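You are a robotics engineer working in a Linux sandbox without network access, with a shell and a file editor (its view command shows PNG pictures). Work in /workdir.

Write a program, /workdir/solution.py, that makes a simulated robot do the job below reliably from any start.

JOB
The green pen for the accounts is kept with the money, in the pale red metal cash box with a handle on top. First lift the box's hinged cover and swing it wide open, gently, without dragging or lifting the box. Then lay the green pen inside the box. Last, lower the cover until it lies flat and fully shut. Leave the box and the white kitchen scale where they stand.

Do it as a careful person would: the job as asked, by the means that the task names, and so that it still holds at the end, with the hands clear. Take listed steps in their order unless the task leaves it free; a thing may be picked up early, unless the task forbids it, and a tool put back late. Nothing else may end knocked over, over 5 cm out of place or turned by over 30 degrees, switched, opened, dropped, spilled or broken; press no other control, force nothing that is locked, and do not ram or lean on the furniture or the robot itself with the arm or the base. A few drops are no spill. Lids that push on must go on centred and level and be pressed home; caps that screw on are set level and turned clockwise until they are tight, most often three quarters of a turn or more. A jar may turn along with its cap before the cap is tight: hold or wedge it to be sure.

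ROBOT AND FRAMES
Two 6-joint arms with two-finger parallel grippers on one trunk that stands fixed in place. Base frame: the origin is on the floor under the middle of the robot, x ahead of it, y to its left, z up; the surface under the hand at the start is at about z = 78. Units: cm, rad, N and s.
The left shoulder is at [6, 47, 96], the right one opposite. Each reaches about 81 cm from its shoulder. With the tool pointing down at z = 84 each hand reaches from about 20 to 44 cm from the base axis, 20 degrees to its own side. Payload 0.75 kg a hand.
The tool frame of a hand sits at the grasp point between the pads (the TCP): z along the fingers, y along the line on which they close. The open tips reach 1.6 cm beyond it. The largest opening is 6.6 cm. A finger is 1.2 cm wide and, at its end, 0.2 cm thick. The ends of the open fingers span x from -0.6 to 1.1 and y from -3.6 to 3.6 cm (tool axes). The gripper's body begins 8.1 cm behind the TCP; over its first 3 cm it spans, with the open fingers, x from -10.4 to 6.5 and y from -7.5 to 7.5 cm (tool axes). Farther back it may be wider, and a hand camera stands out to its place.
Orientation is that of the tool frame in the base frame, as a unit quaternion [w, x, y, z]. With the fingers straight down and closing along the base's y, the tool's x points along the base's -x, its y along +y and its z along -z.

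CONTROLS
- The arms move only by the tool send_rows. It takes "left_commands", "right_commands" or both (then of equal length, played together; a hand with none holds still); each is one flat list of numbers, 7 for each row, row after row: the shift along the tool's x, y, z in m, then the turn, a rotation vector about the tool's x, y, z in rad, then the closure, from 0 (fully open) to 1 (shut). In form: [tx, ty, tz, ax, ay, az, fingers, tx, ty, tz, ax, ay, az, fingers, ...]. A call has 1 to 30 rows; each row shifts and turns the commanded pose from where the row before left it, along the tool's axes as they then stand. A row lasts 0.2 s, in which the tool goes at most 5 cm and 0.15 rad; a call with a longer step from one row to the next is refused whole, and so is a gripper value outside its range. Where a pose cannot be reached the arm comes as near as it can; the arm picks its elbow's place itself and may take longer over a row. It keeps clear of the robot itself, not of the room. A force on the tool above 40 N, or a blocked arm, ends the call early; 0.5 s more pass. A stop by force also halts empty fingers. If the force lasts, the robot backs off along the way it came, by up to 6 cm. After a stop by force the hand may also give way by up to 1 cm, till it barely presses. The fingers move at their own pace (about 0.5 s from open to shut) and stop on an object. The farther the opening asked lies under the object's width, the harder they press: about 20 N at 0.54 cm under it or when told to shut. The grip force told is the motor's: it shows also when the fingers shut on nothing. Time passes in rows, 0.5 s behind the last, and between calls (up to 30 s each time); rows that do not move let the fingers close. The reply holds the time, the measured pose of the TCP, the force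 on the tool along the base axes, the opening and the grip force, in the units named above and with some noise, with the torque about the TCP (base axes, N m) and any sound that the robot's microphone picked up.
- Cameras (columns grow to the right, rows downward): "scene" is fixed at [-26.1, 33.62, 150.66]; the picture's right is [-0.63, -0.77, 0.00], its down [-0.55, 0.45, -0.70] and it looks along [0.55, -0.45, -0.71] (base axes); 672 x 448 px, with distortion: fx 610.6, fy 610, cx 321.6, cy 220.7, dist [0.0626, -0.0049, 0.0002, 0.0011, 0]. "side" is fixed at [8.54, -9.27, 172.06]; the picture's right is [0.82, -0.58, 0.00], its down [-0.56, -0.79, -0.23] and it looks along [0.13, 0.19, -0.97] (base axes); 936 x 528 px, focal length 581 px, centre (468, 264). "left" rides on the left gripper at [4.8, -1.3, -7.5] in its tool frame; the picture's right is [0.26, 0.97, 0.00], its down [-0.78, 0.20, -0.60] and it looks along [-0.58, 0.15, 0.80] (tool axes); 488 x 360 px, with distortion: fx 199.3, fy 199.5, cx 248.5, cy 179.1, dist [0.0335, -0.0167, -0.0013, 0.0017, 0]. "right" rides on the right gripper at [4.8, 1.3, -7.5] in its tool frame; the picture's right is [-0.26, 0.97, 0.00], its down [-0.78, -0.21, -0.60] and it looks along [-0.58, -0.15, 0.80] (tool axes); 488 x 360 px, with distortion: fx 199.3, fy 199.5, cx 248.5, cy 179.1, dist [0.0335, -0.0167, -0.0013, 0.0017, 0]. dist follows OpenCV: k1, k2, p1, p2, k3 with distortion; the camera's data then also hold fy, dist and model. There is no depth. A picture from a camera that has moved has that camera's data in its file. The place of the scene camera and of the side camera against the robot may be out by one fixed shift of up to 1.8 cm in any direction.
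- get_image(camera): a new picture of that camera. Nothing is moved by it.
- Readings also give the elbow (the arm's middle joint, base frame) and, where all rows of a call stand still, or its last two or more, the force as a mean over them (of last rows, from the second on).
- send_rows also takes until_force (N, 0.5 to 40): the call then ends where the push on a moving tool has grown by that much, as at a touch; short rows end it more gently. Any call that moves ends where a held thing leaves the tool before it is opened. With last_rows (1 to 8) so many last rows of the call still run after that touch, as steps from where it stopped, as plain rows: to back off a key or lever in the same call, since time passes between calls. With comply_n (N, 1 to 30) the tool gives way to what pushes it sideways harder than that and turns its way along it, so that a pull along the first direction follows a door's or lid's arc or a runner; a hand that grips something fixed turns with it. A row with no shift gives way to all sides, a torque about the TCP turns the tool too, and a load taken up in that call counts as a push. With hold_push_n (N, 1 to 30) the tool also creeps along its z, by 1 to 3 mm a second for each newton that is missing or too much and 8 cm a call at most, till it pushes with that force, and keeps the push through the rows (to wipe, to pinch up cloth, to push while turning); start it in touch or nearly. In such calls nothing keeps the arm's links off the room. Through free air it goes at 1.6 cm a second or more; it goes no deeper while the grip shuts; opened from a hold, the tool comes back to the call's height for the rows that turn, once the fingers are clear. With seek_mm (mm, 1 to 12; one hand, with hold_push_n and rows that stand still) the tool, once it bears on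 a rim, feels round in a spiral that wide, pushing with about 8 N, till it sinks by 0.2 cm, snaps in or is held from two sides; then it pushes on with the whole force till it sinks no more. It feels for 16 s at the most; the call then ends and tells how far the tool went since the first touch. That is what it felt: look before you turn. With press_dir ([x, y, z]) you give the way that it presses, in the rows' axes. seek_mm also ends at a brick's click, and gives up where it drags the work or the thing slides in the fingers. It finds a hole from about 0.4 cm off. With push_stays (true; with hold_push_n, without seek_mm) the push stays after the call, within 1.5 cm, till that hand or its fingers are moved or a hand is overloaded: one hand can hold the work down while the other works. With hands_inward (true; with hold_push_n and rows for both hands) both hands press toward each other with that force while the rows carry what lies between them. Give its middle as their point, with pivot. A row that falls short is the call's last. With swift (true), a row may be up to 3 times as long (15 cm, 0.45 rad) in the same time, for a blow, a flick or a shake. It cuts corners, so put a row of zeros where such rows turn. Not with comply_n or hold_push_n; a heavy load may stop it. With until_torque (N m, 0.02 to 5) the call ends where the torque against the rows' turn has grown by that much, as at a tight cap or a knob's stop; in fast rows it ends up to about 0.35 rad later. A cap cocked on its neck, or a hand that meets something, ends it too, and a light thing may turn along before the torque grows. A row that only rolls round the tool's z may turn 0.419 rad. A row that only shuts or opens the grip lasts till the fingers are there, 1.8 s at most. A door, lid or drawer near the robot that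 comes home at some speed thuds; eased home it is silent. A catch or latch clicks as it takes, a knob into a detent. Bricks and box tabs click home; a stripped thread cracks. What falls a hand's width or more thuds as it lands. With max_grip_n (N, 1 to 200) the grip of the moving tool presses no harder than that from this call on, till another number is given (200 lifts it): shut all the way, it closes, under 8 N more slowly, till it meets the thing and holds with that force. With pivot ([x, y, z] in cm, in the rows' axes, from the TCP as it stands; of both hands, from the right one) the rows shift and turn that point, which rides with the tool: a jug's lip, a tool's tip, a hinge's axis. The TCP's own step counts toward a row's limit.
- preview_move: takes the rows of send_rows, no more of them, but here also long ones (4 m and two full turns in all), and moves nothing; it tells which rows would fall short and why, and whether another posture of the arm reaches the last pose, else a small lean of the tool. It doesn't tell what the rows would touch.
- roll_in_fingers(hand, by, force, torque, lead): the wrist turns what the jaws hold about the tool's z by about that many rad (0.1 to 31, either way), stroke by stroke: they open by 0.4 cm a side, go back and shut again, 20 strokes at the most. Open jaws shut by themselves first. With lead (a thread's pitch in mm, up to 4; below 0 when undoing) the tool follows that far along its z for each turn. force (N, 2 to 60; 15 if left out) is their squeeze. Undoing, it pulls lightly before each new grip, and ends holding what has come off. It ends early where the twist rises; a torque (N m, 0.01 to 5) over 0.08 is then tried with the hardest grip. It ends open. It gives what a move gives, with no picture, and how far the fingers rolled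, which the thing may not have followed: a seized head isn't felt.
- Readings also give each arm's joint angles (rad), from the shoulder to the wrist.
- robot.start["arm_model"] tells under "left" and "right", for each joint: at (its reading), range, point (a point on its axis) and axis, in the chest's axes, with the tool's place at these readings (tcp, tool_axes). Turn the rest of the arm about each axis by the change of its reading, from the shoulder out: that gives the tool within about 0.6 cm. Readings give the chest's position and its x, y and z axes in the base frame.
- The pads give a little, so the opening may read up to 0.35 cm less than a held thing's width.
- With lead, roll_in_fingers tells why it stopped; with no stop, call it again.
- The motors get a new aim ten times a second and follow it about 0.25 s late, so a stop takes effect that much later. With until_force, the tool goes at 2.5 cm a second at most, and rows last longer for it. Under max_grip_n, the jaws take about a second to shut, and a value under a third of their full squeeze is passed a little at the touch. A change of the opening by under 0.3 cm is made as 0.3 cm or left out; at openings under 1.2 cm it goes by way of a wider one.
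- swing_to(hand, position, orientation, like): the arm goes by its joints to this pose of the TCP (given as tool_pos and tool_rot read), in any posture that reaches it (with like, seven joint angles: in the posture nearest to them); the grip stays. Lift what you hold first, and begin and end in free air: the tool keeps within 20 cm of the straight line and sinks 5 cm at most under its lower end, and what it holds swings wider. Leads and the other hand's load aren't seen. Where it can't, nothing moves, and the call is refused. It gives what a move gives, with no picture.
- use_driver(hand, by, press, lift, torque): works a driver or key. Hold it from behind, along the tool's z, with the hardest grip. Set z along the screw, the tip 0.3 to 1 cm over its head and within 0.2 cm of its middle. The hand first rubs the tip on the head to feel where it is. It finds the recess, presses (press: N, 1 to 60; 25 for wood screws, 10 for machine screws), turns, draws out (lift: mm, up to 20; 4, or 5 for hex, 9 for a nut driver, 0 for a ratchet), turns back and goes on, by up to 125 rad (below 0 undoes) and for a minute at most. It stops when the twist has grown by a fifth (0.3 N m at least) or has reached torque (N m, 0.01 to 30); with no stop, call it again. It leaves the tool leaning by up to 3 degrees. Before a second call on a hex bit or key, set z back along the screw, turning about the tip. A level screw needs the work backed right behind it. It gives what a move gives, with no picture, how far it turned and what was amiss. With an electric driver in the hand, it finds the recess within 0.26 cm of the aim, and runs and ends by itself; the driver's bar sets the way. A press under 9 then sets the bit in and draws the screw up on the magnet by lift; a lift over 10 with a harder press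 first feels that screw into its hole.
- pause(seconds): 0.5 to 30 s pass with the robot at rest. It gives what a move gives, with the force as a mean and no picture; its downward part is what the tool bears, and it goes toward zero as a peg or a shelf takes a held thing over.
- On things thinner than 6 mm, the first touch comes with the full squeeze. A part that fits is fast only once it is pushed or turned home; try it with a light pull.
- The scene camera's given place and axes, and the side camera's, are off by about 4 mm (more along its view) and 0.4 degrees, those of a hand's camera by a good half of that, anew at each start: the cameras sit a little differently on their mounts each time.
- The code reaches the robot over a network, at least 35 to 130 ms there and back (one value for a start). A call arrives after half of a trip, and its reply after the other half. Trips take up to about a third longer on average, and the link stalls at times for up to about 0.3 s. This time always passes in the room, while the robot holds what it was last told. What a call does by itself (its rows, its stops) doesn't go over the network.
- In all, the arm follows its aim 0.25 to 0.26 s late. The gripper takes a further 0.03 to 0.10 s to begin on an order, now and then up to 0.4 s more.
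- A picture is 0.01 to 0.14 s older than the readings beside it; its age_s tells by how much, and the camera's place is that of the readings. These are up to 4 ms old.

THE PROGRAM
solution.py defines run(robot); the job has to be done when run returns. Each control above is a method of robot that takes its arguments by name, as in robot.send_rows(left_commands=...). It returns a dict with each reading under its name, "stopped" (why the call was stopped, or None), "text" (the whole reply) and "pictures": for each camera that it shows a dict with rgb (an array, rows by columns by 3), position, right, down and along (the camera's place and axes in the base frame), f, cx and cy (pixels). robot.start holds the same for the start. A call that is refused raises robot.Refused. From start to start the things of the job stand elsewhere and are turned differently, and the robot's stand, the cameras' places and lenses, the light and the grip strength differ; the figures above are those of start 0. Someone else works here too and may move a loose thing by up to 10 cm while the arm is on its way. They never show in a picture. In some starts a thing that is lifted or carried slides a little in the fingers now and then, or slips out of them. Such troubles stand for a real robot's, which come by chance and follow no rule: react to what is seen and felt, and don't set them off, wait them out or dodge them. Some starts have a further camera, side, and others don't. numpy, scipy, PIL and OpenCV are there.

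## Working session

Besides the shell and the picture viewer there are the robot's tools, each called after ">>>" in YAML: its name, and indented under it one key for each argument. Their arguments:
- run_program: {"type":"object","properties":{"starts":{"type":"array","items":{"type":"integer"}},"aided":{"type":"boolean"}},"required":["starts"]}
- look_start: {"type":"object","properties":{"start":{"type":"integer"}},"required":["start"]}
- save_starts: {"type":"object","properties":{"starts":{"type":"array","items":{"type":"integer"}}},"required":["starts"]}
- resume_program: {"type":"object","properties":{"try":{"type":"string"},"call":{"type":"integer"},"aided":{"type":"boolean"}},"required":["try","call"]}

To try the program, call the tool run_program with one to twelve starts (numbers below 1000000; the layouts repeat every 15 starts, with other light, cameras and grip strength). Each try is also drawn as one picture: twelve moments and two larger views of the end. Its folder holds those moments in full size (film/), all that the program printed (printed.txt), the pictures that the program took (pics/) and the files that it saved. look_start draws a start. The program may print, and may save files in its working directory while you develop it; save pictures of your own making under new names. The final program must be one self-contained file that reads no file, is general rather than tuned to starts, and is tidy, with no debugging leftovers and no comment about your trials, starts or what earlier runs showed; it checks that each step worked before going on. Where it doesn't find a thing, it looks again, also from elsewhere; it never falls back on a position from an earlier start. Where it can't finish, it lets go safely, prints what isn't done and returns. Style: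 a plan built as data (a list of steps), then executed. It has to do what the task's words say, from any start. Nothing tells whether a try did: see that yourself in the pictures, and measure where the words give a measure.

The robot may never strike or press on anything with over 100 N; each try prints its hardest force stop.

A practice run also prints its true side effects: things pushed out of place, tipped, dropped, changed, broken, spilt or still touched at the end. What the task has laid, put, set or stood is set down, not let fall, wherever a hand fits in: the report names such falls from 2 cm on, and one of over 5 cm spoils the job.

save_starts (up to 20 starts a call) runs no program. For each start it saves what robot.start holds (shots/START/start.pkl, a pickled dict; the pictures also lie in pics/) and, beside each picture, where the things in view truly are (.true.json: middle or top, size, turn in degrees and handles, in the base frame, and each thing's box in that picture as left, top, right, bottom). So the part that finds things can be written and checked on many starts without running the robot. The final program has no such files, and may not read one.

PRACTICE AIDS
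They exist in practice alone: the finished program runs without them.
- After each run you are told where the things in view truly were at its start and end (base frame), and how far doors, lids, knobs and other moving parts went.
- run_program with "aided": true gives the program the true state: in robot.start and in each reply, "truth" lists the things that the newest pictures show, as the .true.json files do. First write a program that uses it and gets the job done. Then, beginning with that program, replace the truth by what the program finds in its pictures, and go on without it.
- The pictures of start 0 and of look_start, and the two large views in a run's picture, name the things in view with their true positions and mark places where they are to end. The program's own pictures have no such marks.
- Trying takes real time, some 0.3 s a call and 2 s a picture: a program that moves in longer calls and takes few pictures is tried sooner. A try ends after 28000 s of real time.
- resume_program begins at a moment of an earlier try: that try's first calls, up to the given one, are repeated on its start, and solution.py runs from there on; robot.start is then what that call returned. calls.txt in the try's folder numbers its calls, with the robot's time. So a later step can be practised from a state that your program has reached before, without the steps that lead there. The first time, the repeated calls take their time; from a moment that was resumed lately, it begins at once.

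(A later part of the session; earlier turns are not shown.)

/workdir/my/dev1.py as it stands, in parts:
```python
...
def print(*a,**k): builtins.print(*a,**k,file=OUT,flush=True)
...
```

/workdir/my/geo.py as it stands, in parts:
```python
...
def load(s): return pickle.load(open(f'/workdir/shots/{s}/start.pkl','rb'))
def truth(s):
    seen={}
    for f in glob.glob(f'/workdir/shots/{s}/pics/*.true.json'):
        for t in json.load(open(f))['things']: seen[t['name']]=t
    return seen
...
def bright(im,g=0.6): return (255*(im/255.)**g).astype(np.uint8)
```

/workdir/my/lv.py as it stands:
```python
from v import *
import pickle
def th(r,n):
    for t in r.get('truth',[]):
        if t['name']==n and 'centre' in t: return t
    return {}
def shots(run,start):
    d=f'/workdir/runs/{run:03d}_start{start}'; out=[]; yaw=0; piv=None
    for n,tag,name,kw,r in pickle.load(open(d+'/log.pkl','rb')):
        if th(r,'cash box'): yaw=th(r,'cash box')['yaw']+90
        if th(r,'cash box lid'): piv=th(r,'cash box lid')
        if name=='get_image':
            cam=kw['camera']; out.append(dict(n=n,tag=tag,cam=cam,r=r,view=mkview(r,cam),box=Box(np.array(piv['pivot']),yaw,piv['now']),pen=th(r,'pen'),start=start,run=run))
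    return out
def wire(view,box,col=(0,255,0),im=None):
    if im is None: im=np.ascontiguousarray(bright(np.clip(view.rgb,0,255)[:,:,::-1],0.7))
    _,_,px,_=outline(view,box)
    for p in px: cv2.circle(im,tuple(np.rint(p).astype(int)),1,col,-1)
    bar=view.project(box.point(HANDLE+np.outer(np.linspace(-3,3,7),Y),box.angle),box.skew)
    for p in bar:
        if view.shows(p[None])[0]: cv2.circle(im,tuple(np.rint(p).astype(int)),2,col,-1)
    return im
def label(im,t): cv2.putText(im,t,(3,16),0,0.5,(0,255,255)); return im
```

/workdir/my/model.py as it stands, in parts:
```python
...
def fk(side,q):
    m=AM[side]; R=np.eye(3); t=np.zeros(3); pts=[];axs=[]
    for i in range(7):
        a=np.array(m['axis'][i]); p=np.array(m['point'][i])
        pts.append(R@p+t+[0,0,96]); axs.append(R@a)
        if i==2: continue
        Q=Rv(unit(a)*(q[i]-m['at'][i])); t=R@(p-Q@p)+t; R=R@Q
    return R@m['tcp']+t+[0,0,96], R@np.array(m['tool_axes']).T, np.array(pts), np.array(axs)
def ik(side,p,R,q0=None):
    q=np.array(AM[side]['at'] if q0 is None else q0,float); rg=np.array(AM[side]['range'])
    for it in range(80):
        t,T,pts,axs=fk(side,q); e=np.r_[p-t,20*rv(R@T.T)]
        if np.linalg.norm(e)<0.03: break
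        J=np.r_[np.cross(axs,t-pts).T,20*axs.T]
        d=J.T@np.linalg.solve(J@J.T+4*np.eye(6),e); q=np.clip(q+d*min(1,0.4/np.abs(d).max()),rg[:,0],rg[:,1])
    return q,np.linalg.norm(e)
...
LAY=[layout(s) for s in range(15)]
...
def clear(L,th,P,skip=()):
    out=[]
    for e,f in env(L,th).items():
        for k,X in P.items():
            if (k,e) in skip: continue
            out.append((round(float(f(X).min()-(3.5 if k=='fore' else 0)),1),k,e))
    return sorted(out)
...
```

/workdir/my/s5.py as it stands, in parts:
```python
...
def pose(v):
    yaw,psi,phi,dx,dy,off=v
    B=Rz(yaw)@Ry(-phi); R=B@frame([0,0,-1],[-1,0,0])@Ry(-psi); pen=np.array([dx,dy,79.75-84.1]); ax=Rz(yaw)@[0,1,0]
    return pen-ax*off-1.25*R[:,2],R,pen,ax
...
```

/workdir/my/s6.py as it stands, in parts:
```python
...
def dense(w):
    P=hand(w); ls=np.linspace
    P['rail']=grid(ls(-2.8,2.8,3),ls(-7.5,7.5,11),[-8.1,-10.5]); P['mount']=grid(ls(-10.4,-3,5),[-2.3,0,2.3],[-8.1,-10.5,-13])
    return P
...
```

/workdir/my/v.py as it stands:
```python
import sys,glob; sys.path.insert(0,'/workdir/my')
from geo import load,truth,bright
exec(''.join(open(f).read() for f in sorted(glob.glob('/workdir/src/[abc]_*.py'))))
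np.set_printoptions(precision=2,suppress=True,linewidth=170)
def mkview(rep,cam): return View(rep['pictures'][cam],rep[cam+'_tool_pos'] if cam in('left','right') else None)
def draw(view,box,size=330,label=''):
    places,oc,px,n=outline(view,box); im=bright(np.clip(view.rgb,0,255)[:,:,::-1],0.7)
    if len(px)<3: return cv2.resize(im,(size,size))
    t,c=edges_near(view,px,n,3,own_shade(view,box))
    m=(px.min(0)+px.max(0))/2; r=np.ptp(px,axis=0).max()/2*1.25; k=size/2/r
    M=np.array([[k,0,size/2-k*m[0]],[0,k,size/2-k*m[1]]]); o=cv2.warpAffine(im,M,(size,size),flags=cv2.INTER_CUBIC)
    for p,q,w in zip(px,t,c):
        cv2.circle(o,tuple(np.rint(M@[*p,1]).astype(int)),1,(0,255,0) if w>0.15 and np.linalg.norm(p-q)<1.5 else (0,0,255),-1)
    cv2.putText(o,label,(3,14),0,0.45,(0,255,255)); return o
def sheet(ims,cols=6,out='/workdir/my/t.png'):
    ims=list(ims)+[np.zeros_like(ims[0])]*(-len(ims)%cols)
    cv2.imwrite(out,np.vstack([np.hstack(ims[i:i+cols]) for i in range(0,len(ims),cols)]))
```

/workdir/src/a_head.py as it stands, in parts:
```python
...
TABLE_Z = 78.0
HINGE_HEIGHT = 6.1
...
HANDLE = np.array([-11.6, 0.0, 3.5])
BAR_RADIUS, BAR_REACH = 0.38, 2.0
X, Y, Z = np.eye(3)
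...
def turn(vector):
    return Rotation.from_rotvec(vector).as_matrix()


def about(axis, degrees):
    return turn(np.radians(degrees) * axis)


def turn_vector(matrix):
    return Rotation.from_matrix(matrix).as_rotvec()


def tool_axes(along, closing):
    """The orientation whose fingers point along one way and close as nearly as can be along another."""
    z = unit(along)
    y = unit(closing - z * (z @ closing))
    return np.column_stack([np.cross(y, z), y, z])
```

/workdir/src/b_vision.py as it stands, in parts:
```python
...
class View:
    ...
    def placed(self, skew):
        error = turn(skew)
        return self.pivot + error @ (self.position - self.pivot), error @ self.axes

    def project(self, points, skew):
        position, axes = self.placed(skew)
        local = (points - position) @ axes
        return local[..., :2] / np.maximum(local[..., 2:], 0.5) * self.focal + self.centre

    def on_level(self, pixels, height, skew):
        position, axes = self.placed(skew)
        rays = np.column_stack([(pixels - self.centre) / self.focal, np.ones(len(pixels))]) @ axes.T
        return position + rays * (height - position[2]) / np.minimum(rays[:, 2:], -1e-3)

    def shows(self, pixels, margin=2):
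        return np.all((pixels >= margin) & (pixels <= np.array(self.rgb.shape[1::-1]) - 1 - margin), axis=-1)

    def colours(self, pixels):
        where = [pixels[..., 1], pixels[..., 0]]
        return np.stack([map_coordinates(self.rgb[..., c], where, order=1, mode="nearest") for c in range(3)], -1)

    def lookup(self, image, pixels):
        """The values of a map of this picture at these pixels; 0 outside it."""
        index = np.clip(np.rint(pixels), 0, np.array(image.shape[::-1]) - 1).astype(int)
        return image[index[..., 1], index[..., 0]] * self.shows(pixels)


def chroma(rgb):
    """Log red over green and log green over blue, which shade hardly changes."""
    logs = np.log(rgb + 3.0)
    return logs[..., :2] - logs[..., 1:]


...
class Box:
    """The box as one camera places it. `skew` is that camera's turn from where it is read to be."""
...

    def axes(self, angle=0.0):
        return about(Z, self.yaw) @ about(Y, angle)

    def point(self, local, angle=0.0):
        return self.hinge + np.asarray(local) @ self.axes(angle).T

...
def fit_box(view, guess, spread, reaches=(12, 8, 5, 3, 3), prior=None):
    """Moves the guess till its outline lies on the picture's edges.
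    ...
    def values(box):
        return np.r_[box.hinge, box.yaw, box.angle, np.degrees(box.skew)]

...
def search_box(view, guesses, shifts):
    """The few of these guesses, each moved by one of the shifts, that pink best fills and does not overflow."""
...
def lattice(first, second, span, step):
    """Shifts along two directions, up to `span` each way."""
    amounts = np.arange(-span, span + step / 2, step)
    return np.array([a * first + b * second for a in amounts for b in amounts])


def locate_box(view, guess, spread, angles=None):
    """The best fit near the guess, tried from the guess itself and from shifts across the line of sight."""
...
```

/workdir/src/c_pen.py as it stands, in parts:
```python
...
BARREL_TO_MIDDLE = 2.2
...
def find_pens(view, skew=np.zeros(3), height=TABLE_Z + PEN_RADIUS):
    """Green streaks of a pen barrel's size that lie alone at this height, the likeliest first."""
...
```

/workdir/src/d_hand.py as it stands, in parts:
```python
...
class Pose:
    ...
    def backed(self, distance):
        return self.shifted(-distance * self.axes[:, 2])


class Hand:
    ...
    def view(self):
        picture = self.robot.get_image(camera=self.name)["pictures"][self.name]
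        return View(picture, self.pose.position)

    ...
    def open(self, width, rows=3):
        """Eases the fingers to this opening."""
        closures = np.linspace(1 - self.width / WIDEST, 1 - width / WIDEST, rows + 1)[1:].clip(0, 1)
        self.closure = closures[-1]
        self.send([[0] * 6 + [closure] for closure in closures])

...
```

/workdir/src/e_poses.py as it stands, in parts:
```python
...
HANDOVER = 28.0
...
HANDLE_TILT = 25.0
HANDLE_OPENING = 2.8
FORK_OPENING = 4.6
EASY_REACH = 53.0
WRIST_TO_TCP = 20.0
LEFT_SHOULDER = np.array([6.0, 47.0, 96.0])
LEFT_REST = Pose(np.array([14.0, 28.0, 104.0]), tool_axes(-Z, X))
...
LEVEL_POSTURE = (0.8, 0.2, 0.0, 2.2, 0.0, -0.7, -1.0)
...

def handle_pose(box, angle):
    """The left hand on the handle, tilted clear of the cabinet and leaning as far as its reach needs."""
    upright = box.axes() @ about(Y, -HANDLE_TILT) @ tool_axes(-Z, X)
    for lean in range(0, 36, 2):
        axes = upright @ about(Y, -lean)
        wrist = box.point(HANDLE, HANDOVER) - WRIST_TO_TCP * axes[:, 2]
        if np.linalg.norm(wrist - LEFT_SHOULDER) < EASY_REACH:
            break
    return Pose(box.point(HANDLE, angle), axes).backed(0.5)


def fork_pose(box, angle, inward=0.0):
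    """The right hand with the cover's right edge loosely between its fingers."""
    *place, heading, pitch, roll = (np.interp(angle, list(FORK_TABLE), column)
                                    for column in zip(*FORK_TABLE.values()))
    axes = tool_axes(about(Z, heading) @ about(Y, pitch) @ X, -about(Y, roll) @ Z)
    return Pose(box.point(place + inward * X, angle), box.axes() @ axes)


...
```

View /workdir/my/t.png

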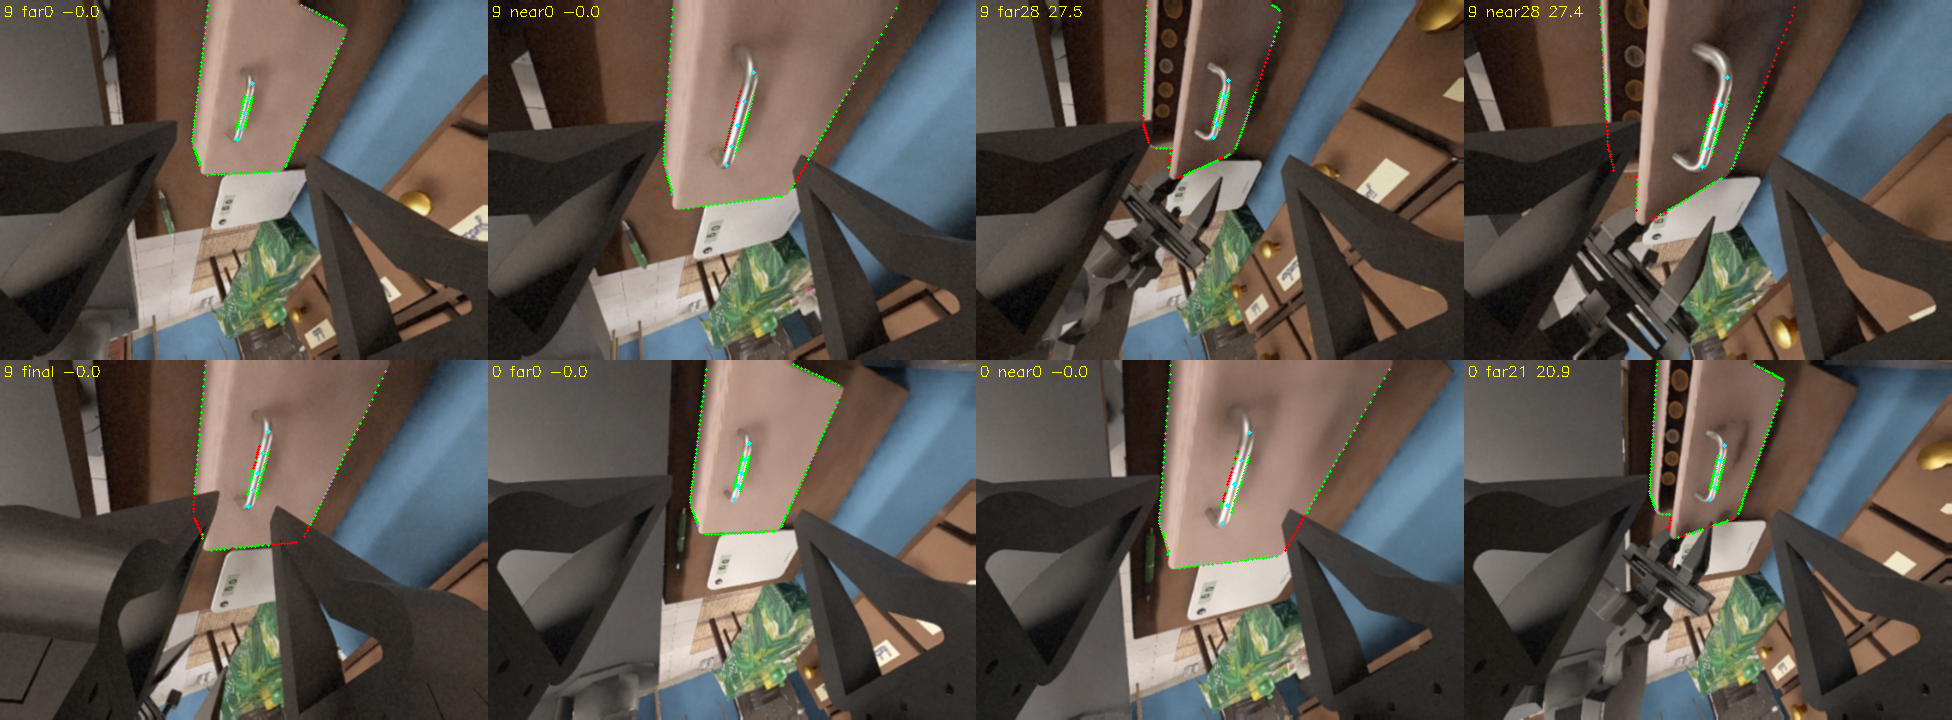

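```bash
cd /workdir; sed -i 's/BAR_RADIUS, BAR_REACH = 0.38, 2.0/BAR_RADIUS, BAR_REACH = 0.33, 2.0/' src/a_head.py; python3 - <<'E'
s=open('src/e_poses.py').read()
old=s[s.index('def handle_pose'):s.index('def fork_pose')]
new='''def handle_pose(box, angle):
    """The left hand on the handle, tilted clear of the cabinet and leaning as far as its reach needs."""
    for lean in range(0, 36, 2):
        axes = box.axes() @ about(Y, -HANDLE_TILT - 0.45 * lean) @ tool_axes(-Z, X) @ about(Y, -lean)
        wrist = box.point(HANDLE, HANDOVER) - WRIST_TO_TCP * axes[:, 2]
        if np.linalg.norm(wrist - LEFT_SHOULDER) < EASY_REACH:
            break
    return Pose(box.point(HANDLE, angle), axes).backed(0.5)


def watching_pose(box):
    """The left hand out of the cover's sweep, with the body and the cover in its camera's view."""
    return Pose(box.point(WATCH_FROM), box.axes() @ about(Y, -WATCH_TILT) @ tool_axes(-Z, X) @ about(Y, -WATCH_LEAN))


'''
s=s.replace(old,new).replace('HANDLE_OPENING = 2.8\n','HANDLE_OPENING = 2.8\nWATCH_FROM, WATCH_TILT, WATCH_LEAN = (-20.0, 0.0, 15.0), 42.0, 8.0\n')
open('src/e_poses.py','w').write(s)
E
cd my; cat > m2.py <<'E'
from s6 import *
import model,glob
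from scipy.spatial import cKDTree
G={}; exec(''.join(open(f).read() for f in sorted(glob.glob('/workdir/src/[a-e]_*.py'))),G); globals().update({k:v for k,v in G.items() if k not in('unit','gap')})
def chk(side,L,th,pose,w,q0=None,skip=()):
    q,e=ik(side,pose.position,pose.axes,q0)
    P={k:pose.position+v@pose.axes.T for k,v in dense(w).items()}; J=fk(side,q)[2]; P['fore']=J[3]+np.linspace(0,1,10)[:,None]*(J[5]-J[3])
    return q,e,clear(L,th,P,skip),np.vstack(list(P.values()))
def path(a,b,n=8):
    tw=turn_vector(a.axes.T@b.axes); return [Pose(a.position+(b.position-a.position)*t,a.axes@turn(tw*t)) for t in np.linspace(0,1,n)]
if __name__=='__main__':
  for s,L in enumerate(LAY):
    b=Box(L['P']); o=f"{s} z{handle_pose(b,0).axes[:,2]}"
    for a in(0,30):
        q,e,c,PL=chk('left',L,a,handle_pose(b,a),2.8,skip=[('fing','lid'),('fing','body')]); o+=f" |{a}: e{e:.1f} {c[0]}"
    _,_,_,PR=chk('right',L,28,fork_pose(b,36,1.8),4.6,LEVEL_POSTURE); o+=' hh%.1f'%cKDTree(PR).query(PL)[0].min()
    w=watching_pose(b); q,e,c,PL=chk('left',L,40,w,6.6); o+=f" |W e{e:.1f} {c[0]}"
    o+=' hh%.1f'%min(cKDTree(chk('right',L,28,fork_pose(b,a).backed(k),4.6,LEVEL_POSTURE)[3]).query(PL)[0].min() for a in(30,60,95) for k in(0,10))
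    o+=f" |path {min(chk('left',L,0,p,6.6)[2][0] for p in path(LEFT_REST,w))}"
    print(o)
E
python3 m2.py
```

```text
0 z[ 0.42  0.   -0.91] |0: e0.0 (5.6, 'fing', 'plat') |30: e0.0 (7.3, 'cube', 'lid') hh2.8 |W e0.0 (8.5, 'fing', 'lid') hh8.6 |path (6.2, 'rail', 'shelf')
1 z[ 0.48 -0.17 -0.86] |0: e0.0 (7.1, 'rail', 'knob') |30: e0.0 (3.4, 'rail', 'knob') hh2.9 |W e0.0 (8.5, 'fing', 'lid') hh8.6 |path (9.2, 'rail', 'shelf')
2 z[ 0.42  0.   -0.91] |0: e0.0 (7.9, 'fing', 'table') |30: e0.0 (7.1, 'rail', 'knob') hh2.8 |W e0.0 (8.5, 'fing', 'lid') hh8.6 |path (10.2, 'rail', 'shelf')
3 z[ 0.53 -0.34 -0.78] |0: e0.0 (5.9, 'cube', 'lid') |30: e0.0 (3.8, 'rail', 'knob') hh4.2 |W e0.0 (8.5, 'fing', 'lid') hh8.6 |path (12.5, 'fing', 'lid')
4 z[ 0.42  0.   -0.91] |0: e0.0 (7.9, 'fing', 'table') |30: e0.0 (6.9, 'rail', 'knob') hh2.8 |W e0.0 (8.5, 'fing', 'lid') hh8.6 |path (10.2, 'rail', 'shelf')
5 z[ 0.42  0.   -0.91] |0: e0.0 (6.5, 'rail', 'knob') |30: e0.0 (2.8, 'rail', 'knob') hh2.8 |W e0.0 (8.5, 'fing', 'lid') hh8.6 |path (7.8, 'fing', 'shelf')
6 z[ 0.42  0.   -0.91] |0: e0.0 (6.0, 'fing', 'plat') |30: e0.0 (7.3, 'cube', 'lid') hh2.8 |W e0.0 (8.5, 'fing', 'lid') hh8.6 |path (6.2, 'rail', 'shelf')
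7 z[ 0.48 -0.17 -0.86] |0: e0.0 (7.1, 'rail', 'knob') |30: e0.0 (3.4, 'rail', 'knob') hh2.9 |W e0.0 (8.5, 'fing', 'lid') hh8.6 |path (9.2, 'rail', 'shelf')
8 z[ 0.54 -0.47 -0.7 ] |0: e0.0 (3.2, 'cube', 'shelf') |30: e0.0 (2.5, 'cube', 'lid') hh5.6 |W e0.0 (8.5, 'fing', 'lid') hh8.6 |path (7.6, 'fing', 'shelf')
9 z[ 0.42  0.   -0.91] |0: e0.0 (6.5, 'rail', 'knob') |30: e0.0 (2.8, 'rail', 'knob') hh2.8 |W e0.0 (8.5, 'fing', 'lid') hh8.6 |path (5.9, 'rail', 'shelf')
10 z[ 0.42  0.   -0.91] |0: e0.0 (7.9, 'fing', 'table') |30: e0.0 (7.3, 'cube', 'lid') hh2.8 |W e0.0 (8.5, 'fing', 'lid') hh8.6 |path (10.5, 'rail', 'shelf')
11 z[ 0.48 -0.17 -0.86] |0: e0.0 (7.1, 'rail', 'knob') |30: e0.0 (3.4, 'rail', 'knob') hh2.9 |W e0.0 (8.5, 'fing', 'lid') hh8.6 |path (11.6, 'rail', 'shelf')
12 z[ 0.54 -0.56 -0.63] |0: e0.0 (2.4, 'cube', 'shelf') |30: e0.0 (1.4, 'cube', 'lid') hh6.8 |W e0.0 (8.5, 'fing', 'lid') hh8.6 |path (5.8, 'fing', 'shelf')
13 z[ 0.42  0.   -0.91] |0: e0.0 (7.9, 'fing', 'table') |30: e0.0 (7.3, 'cube', 'lid') hh2.8 |W e0.0 (8.5, 'fing', 'lid') hh8.6 |path (12.5, 'fing', 'lid')
14 z[ 0.42  0.   -0.91] |0: e0.0 (7.9, 'fing', 'table') |30: e0.0 (7.3, 'cube', 'lid') hh2.8 |W e0.0 (8.5, 'fing', 'lid') hh8.6 |path (11.0, 'rail', 'shelf')
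```

```bash
cd /workdir/my; cat > q6.py <<'E'
from lv import *
ims=[]
for run,st in((9,9),(10,0),(10,13)):
    for s in shots(run,st):
        if s['cam']=='right' and s['tag'] in('penfar','pennear','lift','overbox'):
            v=s['view']; im=np.ascontiguousarray(bright(np.clip(v.rgb,0,255)[:,:,::-1],0.7))
            ps=find_pens(v); p=s['pen']
            print(st,s['tag'],p.get('centre'),p.get('yaw'),[(q.middle,round(np.degrees(np.arctan2(q.toward_tip[1],q.toward_tip[0]))),round(q.barrel,1)) for q in ps[:1]])
            ims.append(label(im,f"{st} {s['tag']}"))
sheet(ims[:12],4)
E
python3 q6.py
```

```text
9 penfar [24.8, -18.7, 78.5] 101.0 [(array([ 24.86, -19.55,  78.5 ]), 101, np.float64(7.9))]
9 pennear [24.8, -18.7, 78.5] 101.0 [(array([ 25.65, -23.42,  78.5 ]), -78, np.float64(7.9))]
9 lift [24.5, -19.3, 82.6] 100.0 []
9 overbox [32.1, 5.6, 86.7] 89.0 [(array([42.6 , 45.48, 78.5 ]), -100, np.float64(7.2))]
0 penfar [21.1, -6.0, 78.5] -90.0 [(array([20.7 , -0.67, 78.5 ]), 91, np.float64(8.1))]
0 pennear [21.1, -6.0, 78.5] -90.0 [(array([20.88, -0.7 , 78.5 ]), 91, np.float64(8.4))]
0 lift [20.6, -7.0, 81.5] -91.0 []
0 overbox [27.6, 10.9, 86.4] -91.0 []
13 penfar [31.6, -12.9, 78.5] 109.0 [(array([ 32.21, -12.9 ,  78.5 ]), 108, np.float64(8.0))]
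13 pennear [31.6, -12.9, 78.5] 109.0 [(array([ 31.67, -12.61,  78.5 ]), 109, np.float64(8.1))]
13 lift [30.9, -13.5, 81.7] 109.0 [(array([ 30.25, -10.32,  78.5 ]), 109, np.float64(11.5))]
13 overbox [39.6, 10.4, 86.9] 94.0 []
```

View /workdir/my/t.png

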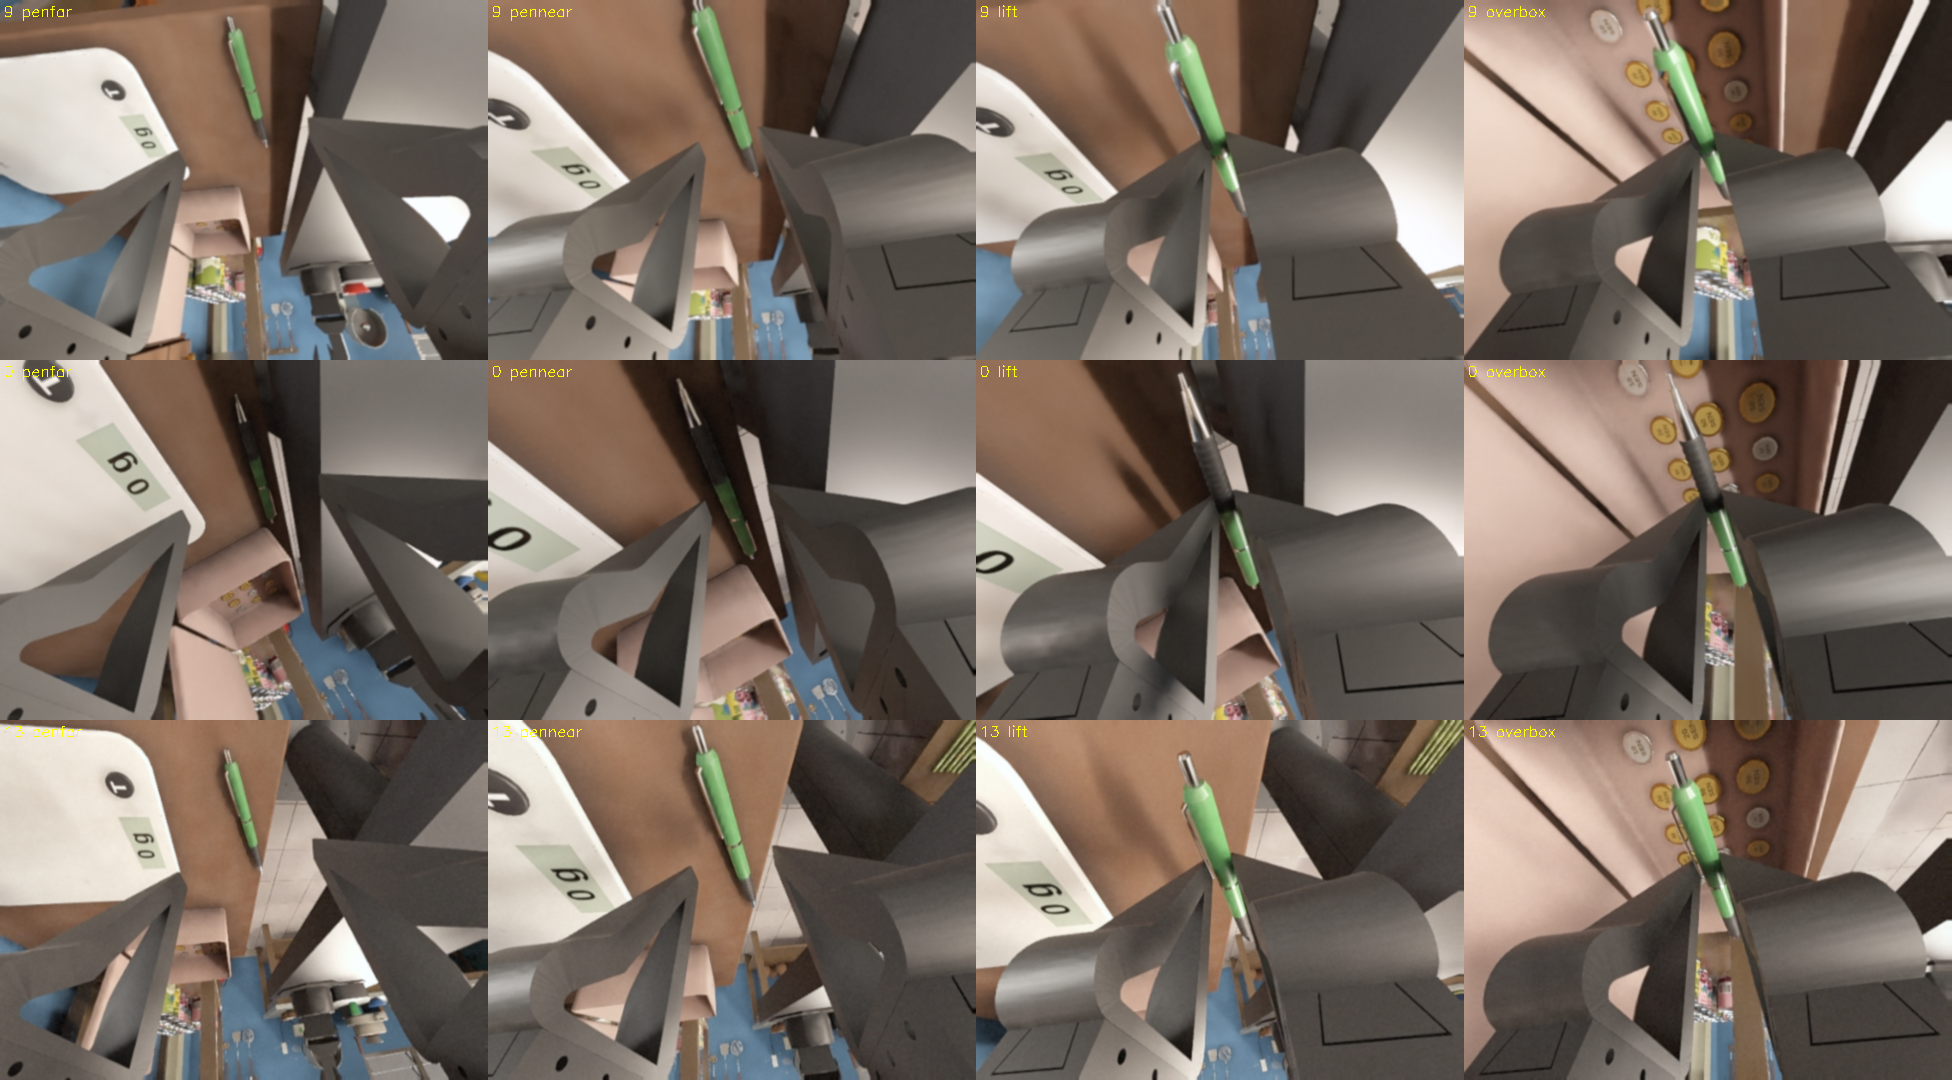

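```bash
cd /workdir/my; cat > q7.py <<'E'
from lv import *
def penviews(runs,starts=range(60)):
    out=[]
    for run,st in runs:
        for s in shots(run,st):
            if s['cam']=='right' and s['pen'] and s['pen']['centre'][2]<79.3 and s['tag'][:3] in('pen','res','che'): out.append((f"{st} {s['tag']}",s['view'],s['pen']))
    for st in starts:
        r=load(st)
        for cam in('right','left'): out.append((f'{st} {cam}',mkview(r,cam),truth(st)['pen']))
    return out
def match(v,t):
    for p in find_pens(v,height=t['centre'][2]):
        way=about(Z,t['yaw'])@X; c=p.middle-BARREL_TO_MIDDLE*p.toward_tip
        if np.linalg.norm(c-(t['centre']-BARREL_TO_MIDDLE*way))<5: return p,c,p.toward_tip*np.sign(p.toward_tip@way)
if __name__=='__main__':
  ims=[]
  for name,v,t in penviews([(7,9),(9,9),(10,0),(10,13),(10,1)],range(15)):
    m=match(v,t)
    if not m: print('miss',name,end='; '); continue
    p,c,w=m; a,b=np.meshgrid(np.arange(-10,10,0.05),np.arange(-1.8,1.8,0.05))
    px=v.project(c+a[...,None]*w+b[...,None]*np.cross(Z,w),np.zeros(3))
    im=np.ascontiguousarray(bright(np.clip(v.colours(px)*v.shows(px)[...,None],0,255)[:,:,::-1],0.6))
    for k in range(-10,10): cv2.line(im,((k+10)*20,68),((k+10)*20,72),(0,255,255))
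    ims.append(label(im,name+('' if p.toward_tip@w>0 else ' WRONG')))
  sheet(ims,4)
E
python3 q7.py
```

```text
miss 0 rest; miss 0 check0; miss 13 check0; miss 0 right; miss 3 left; miss 6 left; miss 7 left; miss 8 left; miss 9 left; miss 10 left; miss 12 left; 
```

View /workdir/my/t.png

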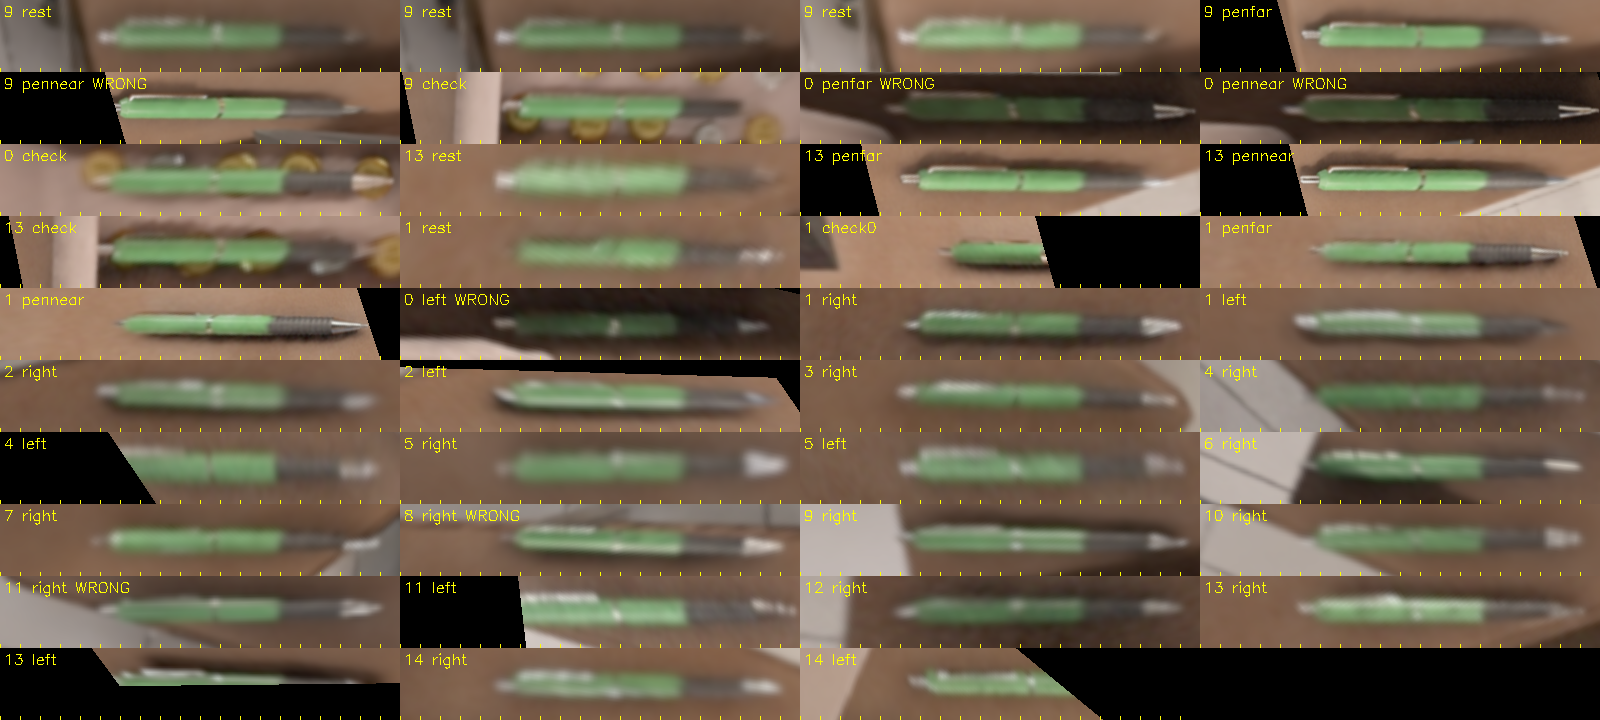

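```bash
cd /workdir/my; cat > q8.py <<'E'
from q7 import *
rows=[]
for name,v,t in penviews([(7,9),(9,9),(10,0),(10,13),(10,1)],range(60)):
    m=match(v,t)
    if not m: continue
    p,c,w=m; h=p.barrel/2
    def st(a,b): 
        px=v.project(c+np.outer(np.linspace(a,b,12),w),np.zeros(3)); return v.colours(px),v.shows(px)
    g=np.median(st(-h,h)[0][:,1]); sc=[]
    for s in(1,-1):
        col,ok=st(s*(h+0.5),s*(h+2.5))
        off=np.column_stack([(chroma(col)-[0.1,0.06])/0.1,(np.log((col[:,1]+3)/(g+3))+0.55)/0.35])
        sc.append(np.mean(np.where(ok,np.exp(-0.5*np.sum(off**2,1)),0.25)))
        if s==1: med=np.r_[np.median(chroma(col),0),np.log(np.median(col[:,1]+3)/(g+3))]; okk=ok.all()
    rows.append((name,sc[0],sc[1],med,okk,p.barrel))
M=np.array([r[3] for r in rows if r[4]]); print(len(rows),np.percentile(M,[2,10,50,90,98],axis=0))
for r in sorted(rows,key=lambda r:r[1]-r[2])[:14]: print(r[0],'%.2f %.2f'%r[1:3],r[3],r[4],round(r[5],1))
E
python3 q8.py
```

```text
107 [[ 0.08  0.06 -1.12]
 [ 0.1   0.09 -1.01]
 [ 0.13  0.11 -0.9 ]
 [ 0.17  0.15 -0.76]
 [ 0.19  0.16 -0.67]]
9 check 0.11 0.14 [ 0.15  0.12 -1.21] True 7.8
45 left 0.00 0.01 [-0.31  0.61  0.08] True 4.2
13 left 0.25 0.25 [ 0.11  0.1  -0.73] False 7.7
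22 left 0.25 0.25 [ 0.16  0.39 -1.24] False 4.4
51 right 0.40 0.37 [ 0.1   0.09 -0.99] True 7.9
13 rest 0.14 0.09 [ 0.18  0.17 -1.05] True 7.9
44 left 0.25 0.19 [ 0.41  0.29 -0.75] False 7.1
28 right 0.21 0.15 [ 0.18  0.15 -0.95] True 7.8
56 right 0.18 0.09 [ 0.19  0.15 -1.02] True 7.9
59 left 0.25 0.16 [ 0.41  0.36 -0.9 ] False 7.4
19 left 0.34 0.25 [ 0.16  0.15 -0.86] True 7.2
29 left 0.25 0.14 [ 0.45  0.36 -0.77] False 7.5
14 right 0.24 0.12 [ 0.2   0.16 -0.89] True 7.8
36 right 0.36 0.24 [ 0.11  0.14 -0.92] True 7.7
```

```bash
cd /workdir; cat > src/c_pen.py <<'E'


# ---------------------------------------------------------------- finding the pen

PEN_RADIUS = 0.5
BARREL_LENGTH = 8.0
BARREL_TO_MIDDLE = 2.2
GRIP_GREY = np.array([0.135, 0.115, -0.9])
SCALE_HEIGHT = 2.0


@dataclass
class Pen:
    """The green barrel's centre, level direction and length. `tipward` > 0: the tip lies along `way`."""
    centre: np.ndarray
    way: np.ndarray
    length: float
    tipward: float
    on_white: bool

    @property
    def middle(self):
        return self.centre + np.copysign(BARREL_TO_MIDDLE, self.tipward) * self.way


def green_mask(view):
    rgb = view.rgb
    lead = rgb[..., 1] - np.maximum(rgb[..., 0], rgb[..., 2])
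    return ((lead > 0.13 * rgb[..., 1] + 1.5) & (chroma(rgb)[..., 1] > 0.12)).astype(np.uint8)


def find_pens(view, skew, ground):
    """Green streaks of a barrel's size that lie alone on ground of this height, the likeliest first."""
    green = green_mask(view)
    count, labels = cv2.connectedComponents(cv2.dilate(green, np.ones((7, 7), np.uint8)))
    pens = []
    for label in range(1, count):
        pixels = np.argwhere((labels == label) & (green > 0))[:, ::-1]
        if len(pixels) < 15:
            continue
        points = view.on_level(pixels, ground + PEN_RADIUS, skew)
        centre = points.mean(axis=0)
        way = np.linalg.svd(points - centre, full_matrices=False)[2][0]
        way, across = np.copysign(1, way[1]) * way, np.cross(Z, way)
        low, high = np.percentile((points - centre) @ way, [1, 99])
        width = np.ptp(np.percentile((points - centre) @ across, [5, 95]))
        if not (4.0 < high - low < 11.5 and width < 2.2):
            continue
        centre, half = centre + way * (low + high) / 2, (high - low) / 2

        def strip(start, stop, aside=0.0):
            return view.project(centre + np.outer(np.linspace(start, stop, 12), way) + aside * across, skew)

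        def like_grip(line):
            colours = view.colours(line)
            shades = np.column_stack([chroma(colours), np.log((colours[:, 1] + 3) / (barrel_green + 3))])
            likeness = np.exp(-0.5 * np.sum(((shades - GRIP_GREY) / (0.08, 0.08, 0.3)) ** 2, axis=1))
            return np.mean(np.where(view.shows(line), likeness, 0.25))

        beside = np.vstack([strip(-half, half, aside) for aside in (-2.5, -1.7, 1.7, 2.5)])
        if view.lookup(green, beside).mean() > 0.08:
            continue
        barrel_green = np.median(view.colours(strip(-half, half))[:, 1])
        ends = [like_grip(strip(*span)) - 0.7 * min(like_grip(strip(*span, aside)) for aside in (-1.2, 1.2))
                for span in ((half + 0.5, half + 2.5), (-half - 0.5, -half - 2.5))]
        on_white = np.mean(view.colours(beside).min(axis=1) > 170) > 0.7
        pens.append(Pen(centre, way, 2 * half, ends[0] - ends[1], on_white))
    return sorted(pens, key=lambda pen: abs(pen.length - BARREL_LENGTH) / 4 - abs(pen.tipward))
E
cd my; cat > q8.py <<'E'
from lv import *
def penviews(runs,starts=range(60),cams=('right','left')):
    out=[]
    for run,st in runs:
        for s in shots(run,st):
            if s['cam']=='right' and s['pen'] and s['pen']['centre'][2]<79.3 and s['tag'][:3] in('pen','res','che'): out.append((f"{st} {s['tag']}",s['view'],s['pen']))
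    for st in starts:
        r=load(st)
        for cam in cams:
            if cam in r['pictures']: out.append((f'{st} {cam}',mkview(r,cam),truth(st)['pen']))
    return out
rows=[];fp=[]
for name,v,t in penviews([(7,9),(9,9),(10,0),(10,13),(10,1)],range(60),('right','left','scene','side')):
    way=about(Z,t['yaw'])@X; ps=[p for p in find_pens(v,np.zeros(3),t['centre'][2]-0.5) if 16<p.centre[0]<55 and -52<p.centre[1]<20]
    for i,p in enumerate(ps):
        if np.linalg.norm(p.centre-(t['centre']-BARREL_TO_MIDDLE*way))<6: rows.append((round(p.tipward*np.sign(p.way@way),2),name,round(p.length,1),i,p.on_white))
        else: fp.append((name,i,p.centre[:2].round(),round(p.length,1),round(p.tipward,2)))
print(len(rows),sorted(rows)[:22]); print([r for r in rows if 'pen' in r[1] or r[3] or r[4]]); print(fp)
E
python3 q8.py | sed 's/np.float64//g; s/np.False_/F/g; s/array//g'
```

```text
223 [((-0.25), '48 side', (8.0), 0, F), ((-0.22), '21 scene', (7.4), 0, F), ((-0.18), '33 side', (4.4), 0, F), ((-0.06), '51 scene', (7.4), 0, F), ((-0.02), '22 scene', (7.4), 0, F), ((-0.01), '34 scene', (6.9), 0, F), ((0.06), '22 left', (4.4), 0, F), ((0.07), '1 check0', (4.4), 0, F), ((0.07), '14 left', (7.0), 0, F), ((0.08), '29 left', (7.5), 0, F), ((0.08), '59 left', (7.4), 0, F), ((0.11), '44 left', (7.1), 0, F), ((0.12), '13 left', (7.7), 0, F), ((0.12), '15 right', (4.1), 0, F), ((0.12), '3 side', (5.6), 0, F), ((0.16), '43 left', (7.9), 0, F), ((0.2), '15 side', (7.4), 0, F), ((0.21), '24 side', (6.9), 0, F), ((0.22), '4 side', (7.8), 0, F), ((0.23), '37 left', (5.9), 0, F), ((0.24), '30 side', (6.3), 0, F), ((0.25), '19 scene', (8.0), 0, F)]
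[((0.86), '9 penfar', (7.9), 0, F), ((0.85), '9 pennear', (7.9), 0, F), ((0.78), '0 penfar', (8.1), 0, F), ((0.58), '0 pennear', (8.4), 0, F), ((0.9), '13 penfar', (8.0), 0, F), ((0.7), '13 pennear', (8.1), 0, F), ((0.92), '1 penfar', (6.9), 0, F), ((0.68), '1 pennear', (7.0), 0, F)]
[('6 right', 1, ([ 53., -33.]), (5.4), (0.2)), ('6 scene', 1, ([ 50., -29.]), (7.3), (-0.31)), ('8 scene', 1, ([25., 15.]), (8.0), (0.0)), ('11 scene', 1, ([22., 19.]), (8.3), (-0.0)), ('23 left', 0, ([54.,  5.]), (4.1), (0.0)), ('27 scene', 1, ([22., 18.]), (8.1), (0.05)), ('38 scene', 1, ([31., 18.]), (8.2), (0.0))]
```

```bash
cd /workdir/my; cat > q9.py <<'E'
from lv import *
for run,st in((9,9),(10,0),(10,13),(10,1)):
    S=shots(run,st); c=[s for s in S if s['tag'] in('check0','check') and s['cam']=='right'][0]
    b=locate_box(c['view'],c['box'],(1.5,1.5,0.7,4,4))
    for s in S:
        if s['tag'] in('penfar','pennear'):
            v=s['view']; p=find_pens(v,b.skew,b.hinge[2]-6.1)[0]; cam=v.placed(b.skew)[0]; t=s['pen']; way=about(Z,t['yaw'])@X
            tc=t['centre']-2.2*way
            print(st,s['tag'],'len %.2f'%p.length,'plane',p.centre-tc,'sized',cam+(p.centre-cam)*8/p.length-tc)
E
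python3 q9.py; for r in 009_start9 010_start0 010_start13 010_start1; do grep -E " (above|down|grip) t.* r p" ../runs/$r/out.txt | cut -c1-110 | tail -5; echo; done
```

```text
9 penfar len 8.26 plane [-0.    0.04 -0.17] sized [ 0.02 -0.29  0.38]
9 pennear len 8.31 plane [-0.07  0.04 -0.17] sized [-0.06 -0.22  0.22]
0 penfar len 7.62 plane [0.46 0.26 0.74] sized [ 0.25  0.97 -0.07]
0 pennear len 7.80 plane [0.21 0.04 0.74] sized [0.19 0.33 0.47]
13 penfar len 7.82 plane [ 0.07 -0.2   0.59] sized [0.01 0.02 0.2 ]
13 pennear len 7.73 plane [-0.07 -0.03  0.59] sized [-0.12  0.2   0.25]
1 penfar len 7.64 plane [-0.14 -0.5  -0.44] sized [-0.12  0.18 -1.27]
1 pennear len 8.08 plane [-0.58 -0.18 -0.44] sized [-0.58 -0.3  -0.33]

55 down t=64.8 r p [21.48 -7.79 80.53] lag [ 0.51 -0.26  0.72] F [0.6, -4.3, 12.2] w 2.74 lid 90.9 box ([29.0,
56 down t=65.6 r p [21.47 -7.79 80.53] lag [ 0.5  -0.26  0.97] F [-1.6, -8.5, 16.8] w 2.76 lid 90.9 box ([29.0
57 down t=66.3 r p [21.48 -7.79 80.53] lag [ 0.51 -0.26  1.22] F [-0.8, -10.0, 21.4] w 2.74 lid 90.9 box ([29.
59 grip t=69.1 r p [21.68 -7.77 80.2 ] lag [ 0.71 -0.24  0.64] F [1.7, -5.4, 10.3] w 0.92 lid 90.9 box ([29.0,
85 82.0 [36.1 11.2] 0.0; 79 72.9 [36.1 11.2] 0.0; 73 69.6 [36.1 11.2] 0.0; 67 63.3 [36.1 11.2] 0.0; 60 50.1 [3

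54 down t=69.1 r p [ 32.08 -14.69  79.69] lag [ 0.01 -0.05 -0.06] F [1.7, 1.1, 5.8] w 2.79 lid 93.1 box ([40.6
55 down t=70.0 r p [ 32.09 -14.68  79.65] lag [ 0.02 -0.04  0.15] F [1.5, -0.2, 11.5] w 2.76 lid 93.1 box ([40
56 down t=70.8 r p [ 32.1  -14.67  79.62] lag [ 0.03 -0.03  0.37] F [1.3, -1.3, 18.1] w 2.7 lid 93.1 box ([40.
58 grip t=74.1 r p [ 32.31 -14.61  79.64] lag [0.24 0.03 0.14] F [1.1, -1.7, 5.0] w 1.15 lid 93.1 box ([40.6, 
87 100.0 [48.4 11.9] 7.0; 81 100.0 [48.4 11.9] 7.0; 74 100.0 [48.4 11.9] 7.0; 68 100.0 [48.4 11.9] 7.0; 62 100

60 down t=69.7 r p [ 30.16 -12.08  79.7 ] lag [ 0.04 -0.13 -0.21] F [3.2, 0.7, 5.2] w 2.76 lid 73.0 box ([43.8
61 down t=70.4 r p [ 30.17 -12.06  79.48] lag [ 0.05 -0.11 -0.18] F [2.2, 3.0, 5.4] w 2.76 lid 73.0 box ([43.8
62 down t=71.2 r p [ 30.19 -12.08  79.35] lag [ 0.07 -0.13 -0.06] F [2.2, 0.0, 10.2] w 2.76 lid 73.0 box ([43.
63 down t=71.9 r p [ 30.21 -12.07  79.34] lag [ 0.09 -0.12  0.18] F [0.4, -2.6, 13.2] w 2.7 lid 73.0 box ([43.
65 grip t=74.8 r p [ 30.28 -12.08  79.3 ] lag [ 0.16 -0.13 -0.11] F [1.5, -1.7, 6.4] w 0.93 lid 73.0 box ([43.
grep: ../runs/009_start9/out.txt: No such file or directory
```

```bash
cd /workdir; python3 - <<'E'
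s=open('src/b_vision.py').read()
s=s.replace('''    def axes(self, angle=0.0):''','''    @property
    def trusted(self):
        return self.support >= 50 and self.share >= 0.6

    @property
    def table(self):
        return self.hinge[2] - HINGE_HEIGHT

    def axes(self, angle=0.0):''')
s+='''

def search_table(view, angles):
    """The best fit anywhere on the table."""
    middle = np.array([47.0, 0.0, TABLE_Z + HINGE_HEIGHT])
    guesses = [Box(middle, yaw, angle) for yaw in (-10, 0, 10) for angle in angles]
    shifts = lattice(X, Y, 27, 1.0)
    spread = (3.0, 1.0, 6.0, 4.0, 3.0 if view.on_hand else 0.3)
    fits = [fit_box(view, seed, spread) for seed in search_box(view, guesses, shifts[np.abs(shifts[:, 0]) < 19])]
    return max([guesses[0], *fits], key=lambda box: box.support * box.share)
'''
open('src/b_vision.py','w').write(s)
E
cd my; cat > q10.py <<'E'
from lv import *
import time
for st in range(60):
    r=load(st); P=np.array(truth(st)['cash box lid']['pivot']); o=f'{st}'
    for cam in('scene','side'):
        if cam in r['pictures']:
            t=time.time(); b=search_table(mkview(r,cam),[0]); d=b.hinge-P
            bad=np.linalg.norm(d[:2])>2.5 or abs(b.yaw)>1.5 or not b.trusted
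            if bad: print(st,cam,d,'yaw %.1f ang %.1f'%(b.yaw,b.angle),b.support,round(b.share,2),b.trusted,'%.1fs'%(time.time()-t))
E
python3 q10.py
```

```text
0 scene [ 2.48 -0.65 -0.61] yaw 0.6 ang -0.2 127 0.88 True 0.7s
12 scene [-0.1  -0.3   1.34] yaw -0.4 ang -6.3 109 0.57 False 0.7s
30 scene [-1.81  2.89 -1.75] yaw -0.5 ang -2.3 126 0.88 True 0.8s
45 scene [ 5.89 -5.14 -2.91] yaw -0.3 ang -8.3 126 0.79 True 0.8s
48 side [-10.1   0.1   0. ] yaw -10.0 ang 0.0 0 0.0 False 1.2s
50 scene [-1.65 -2.74 -0.94] yaw 0.7 ang 0.9 143 0.98 True 0.7s
```

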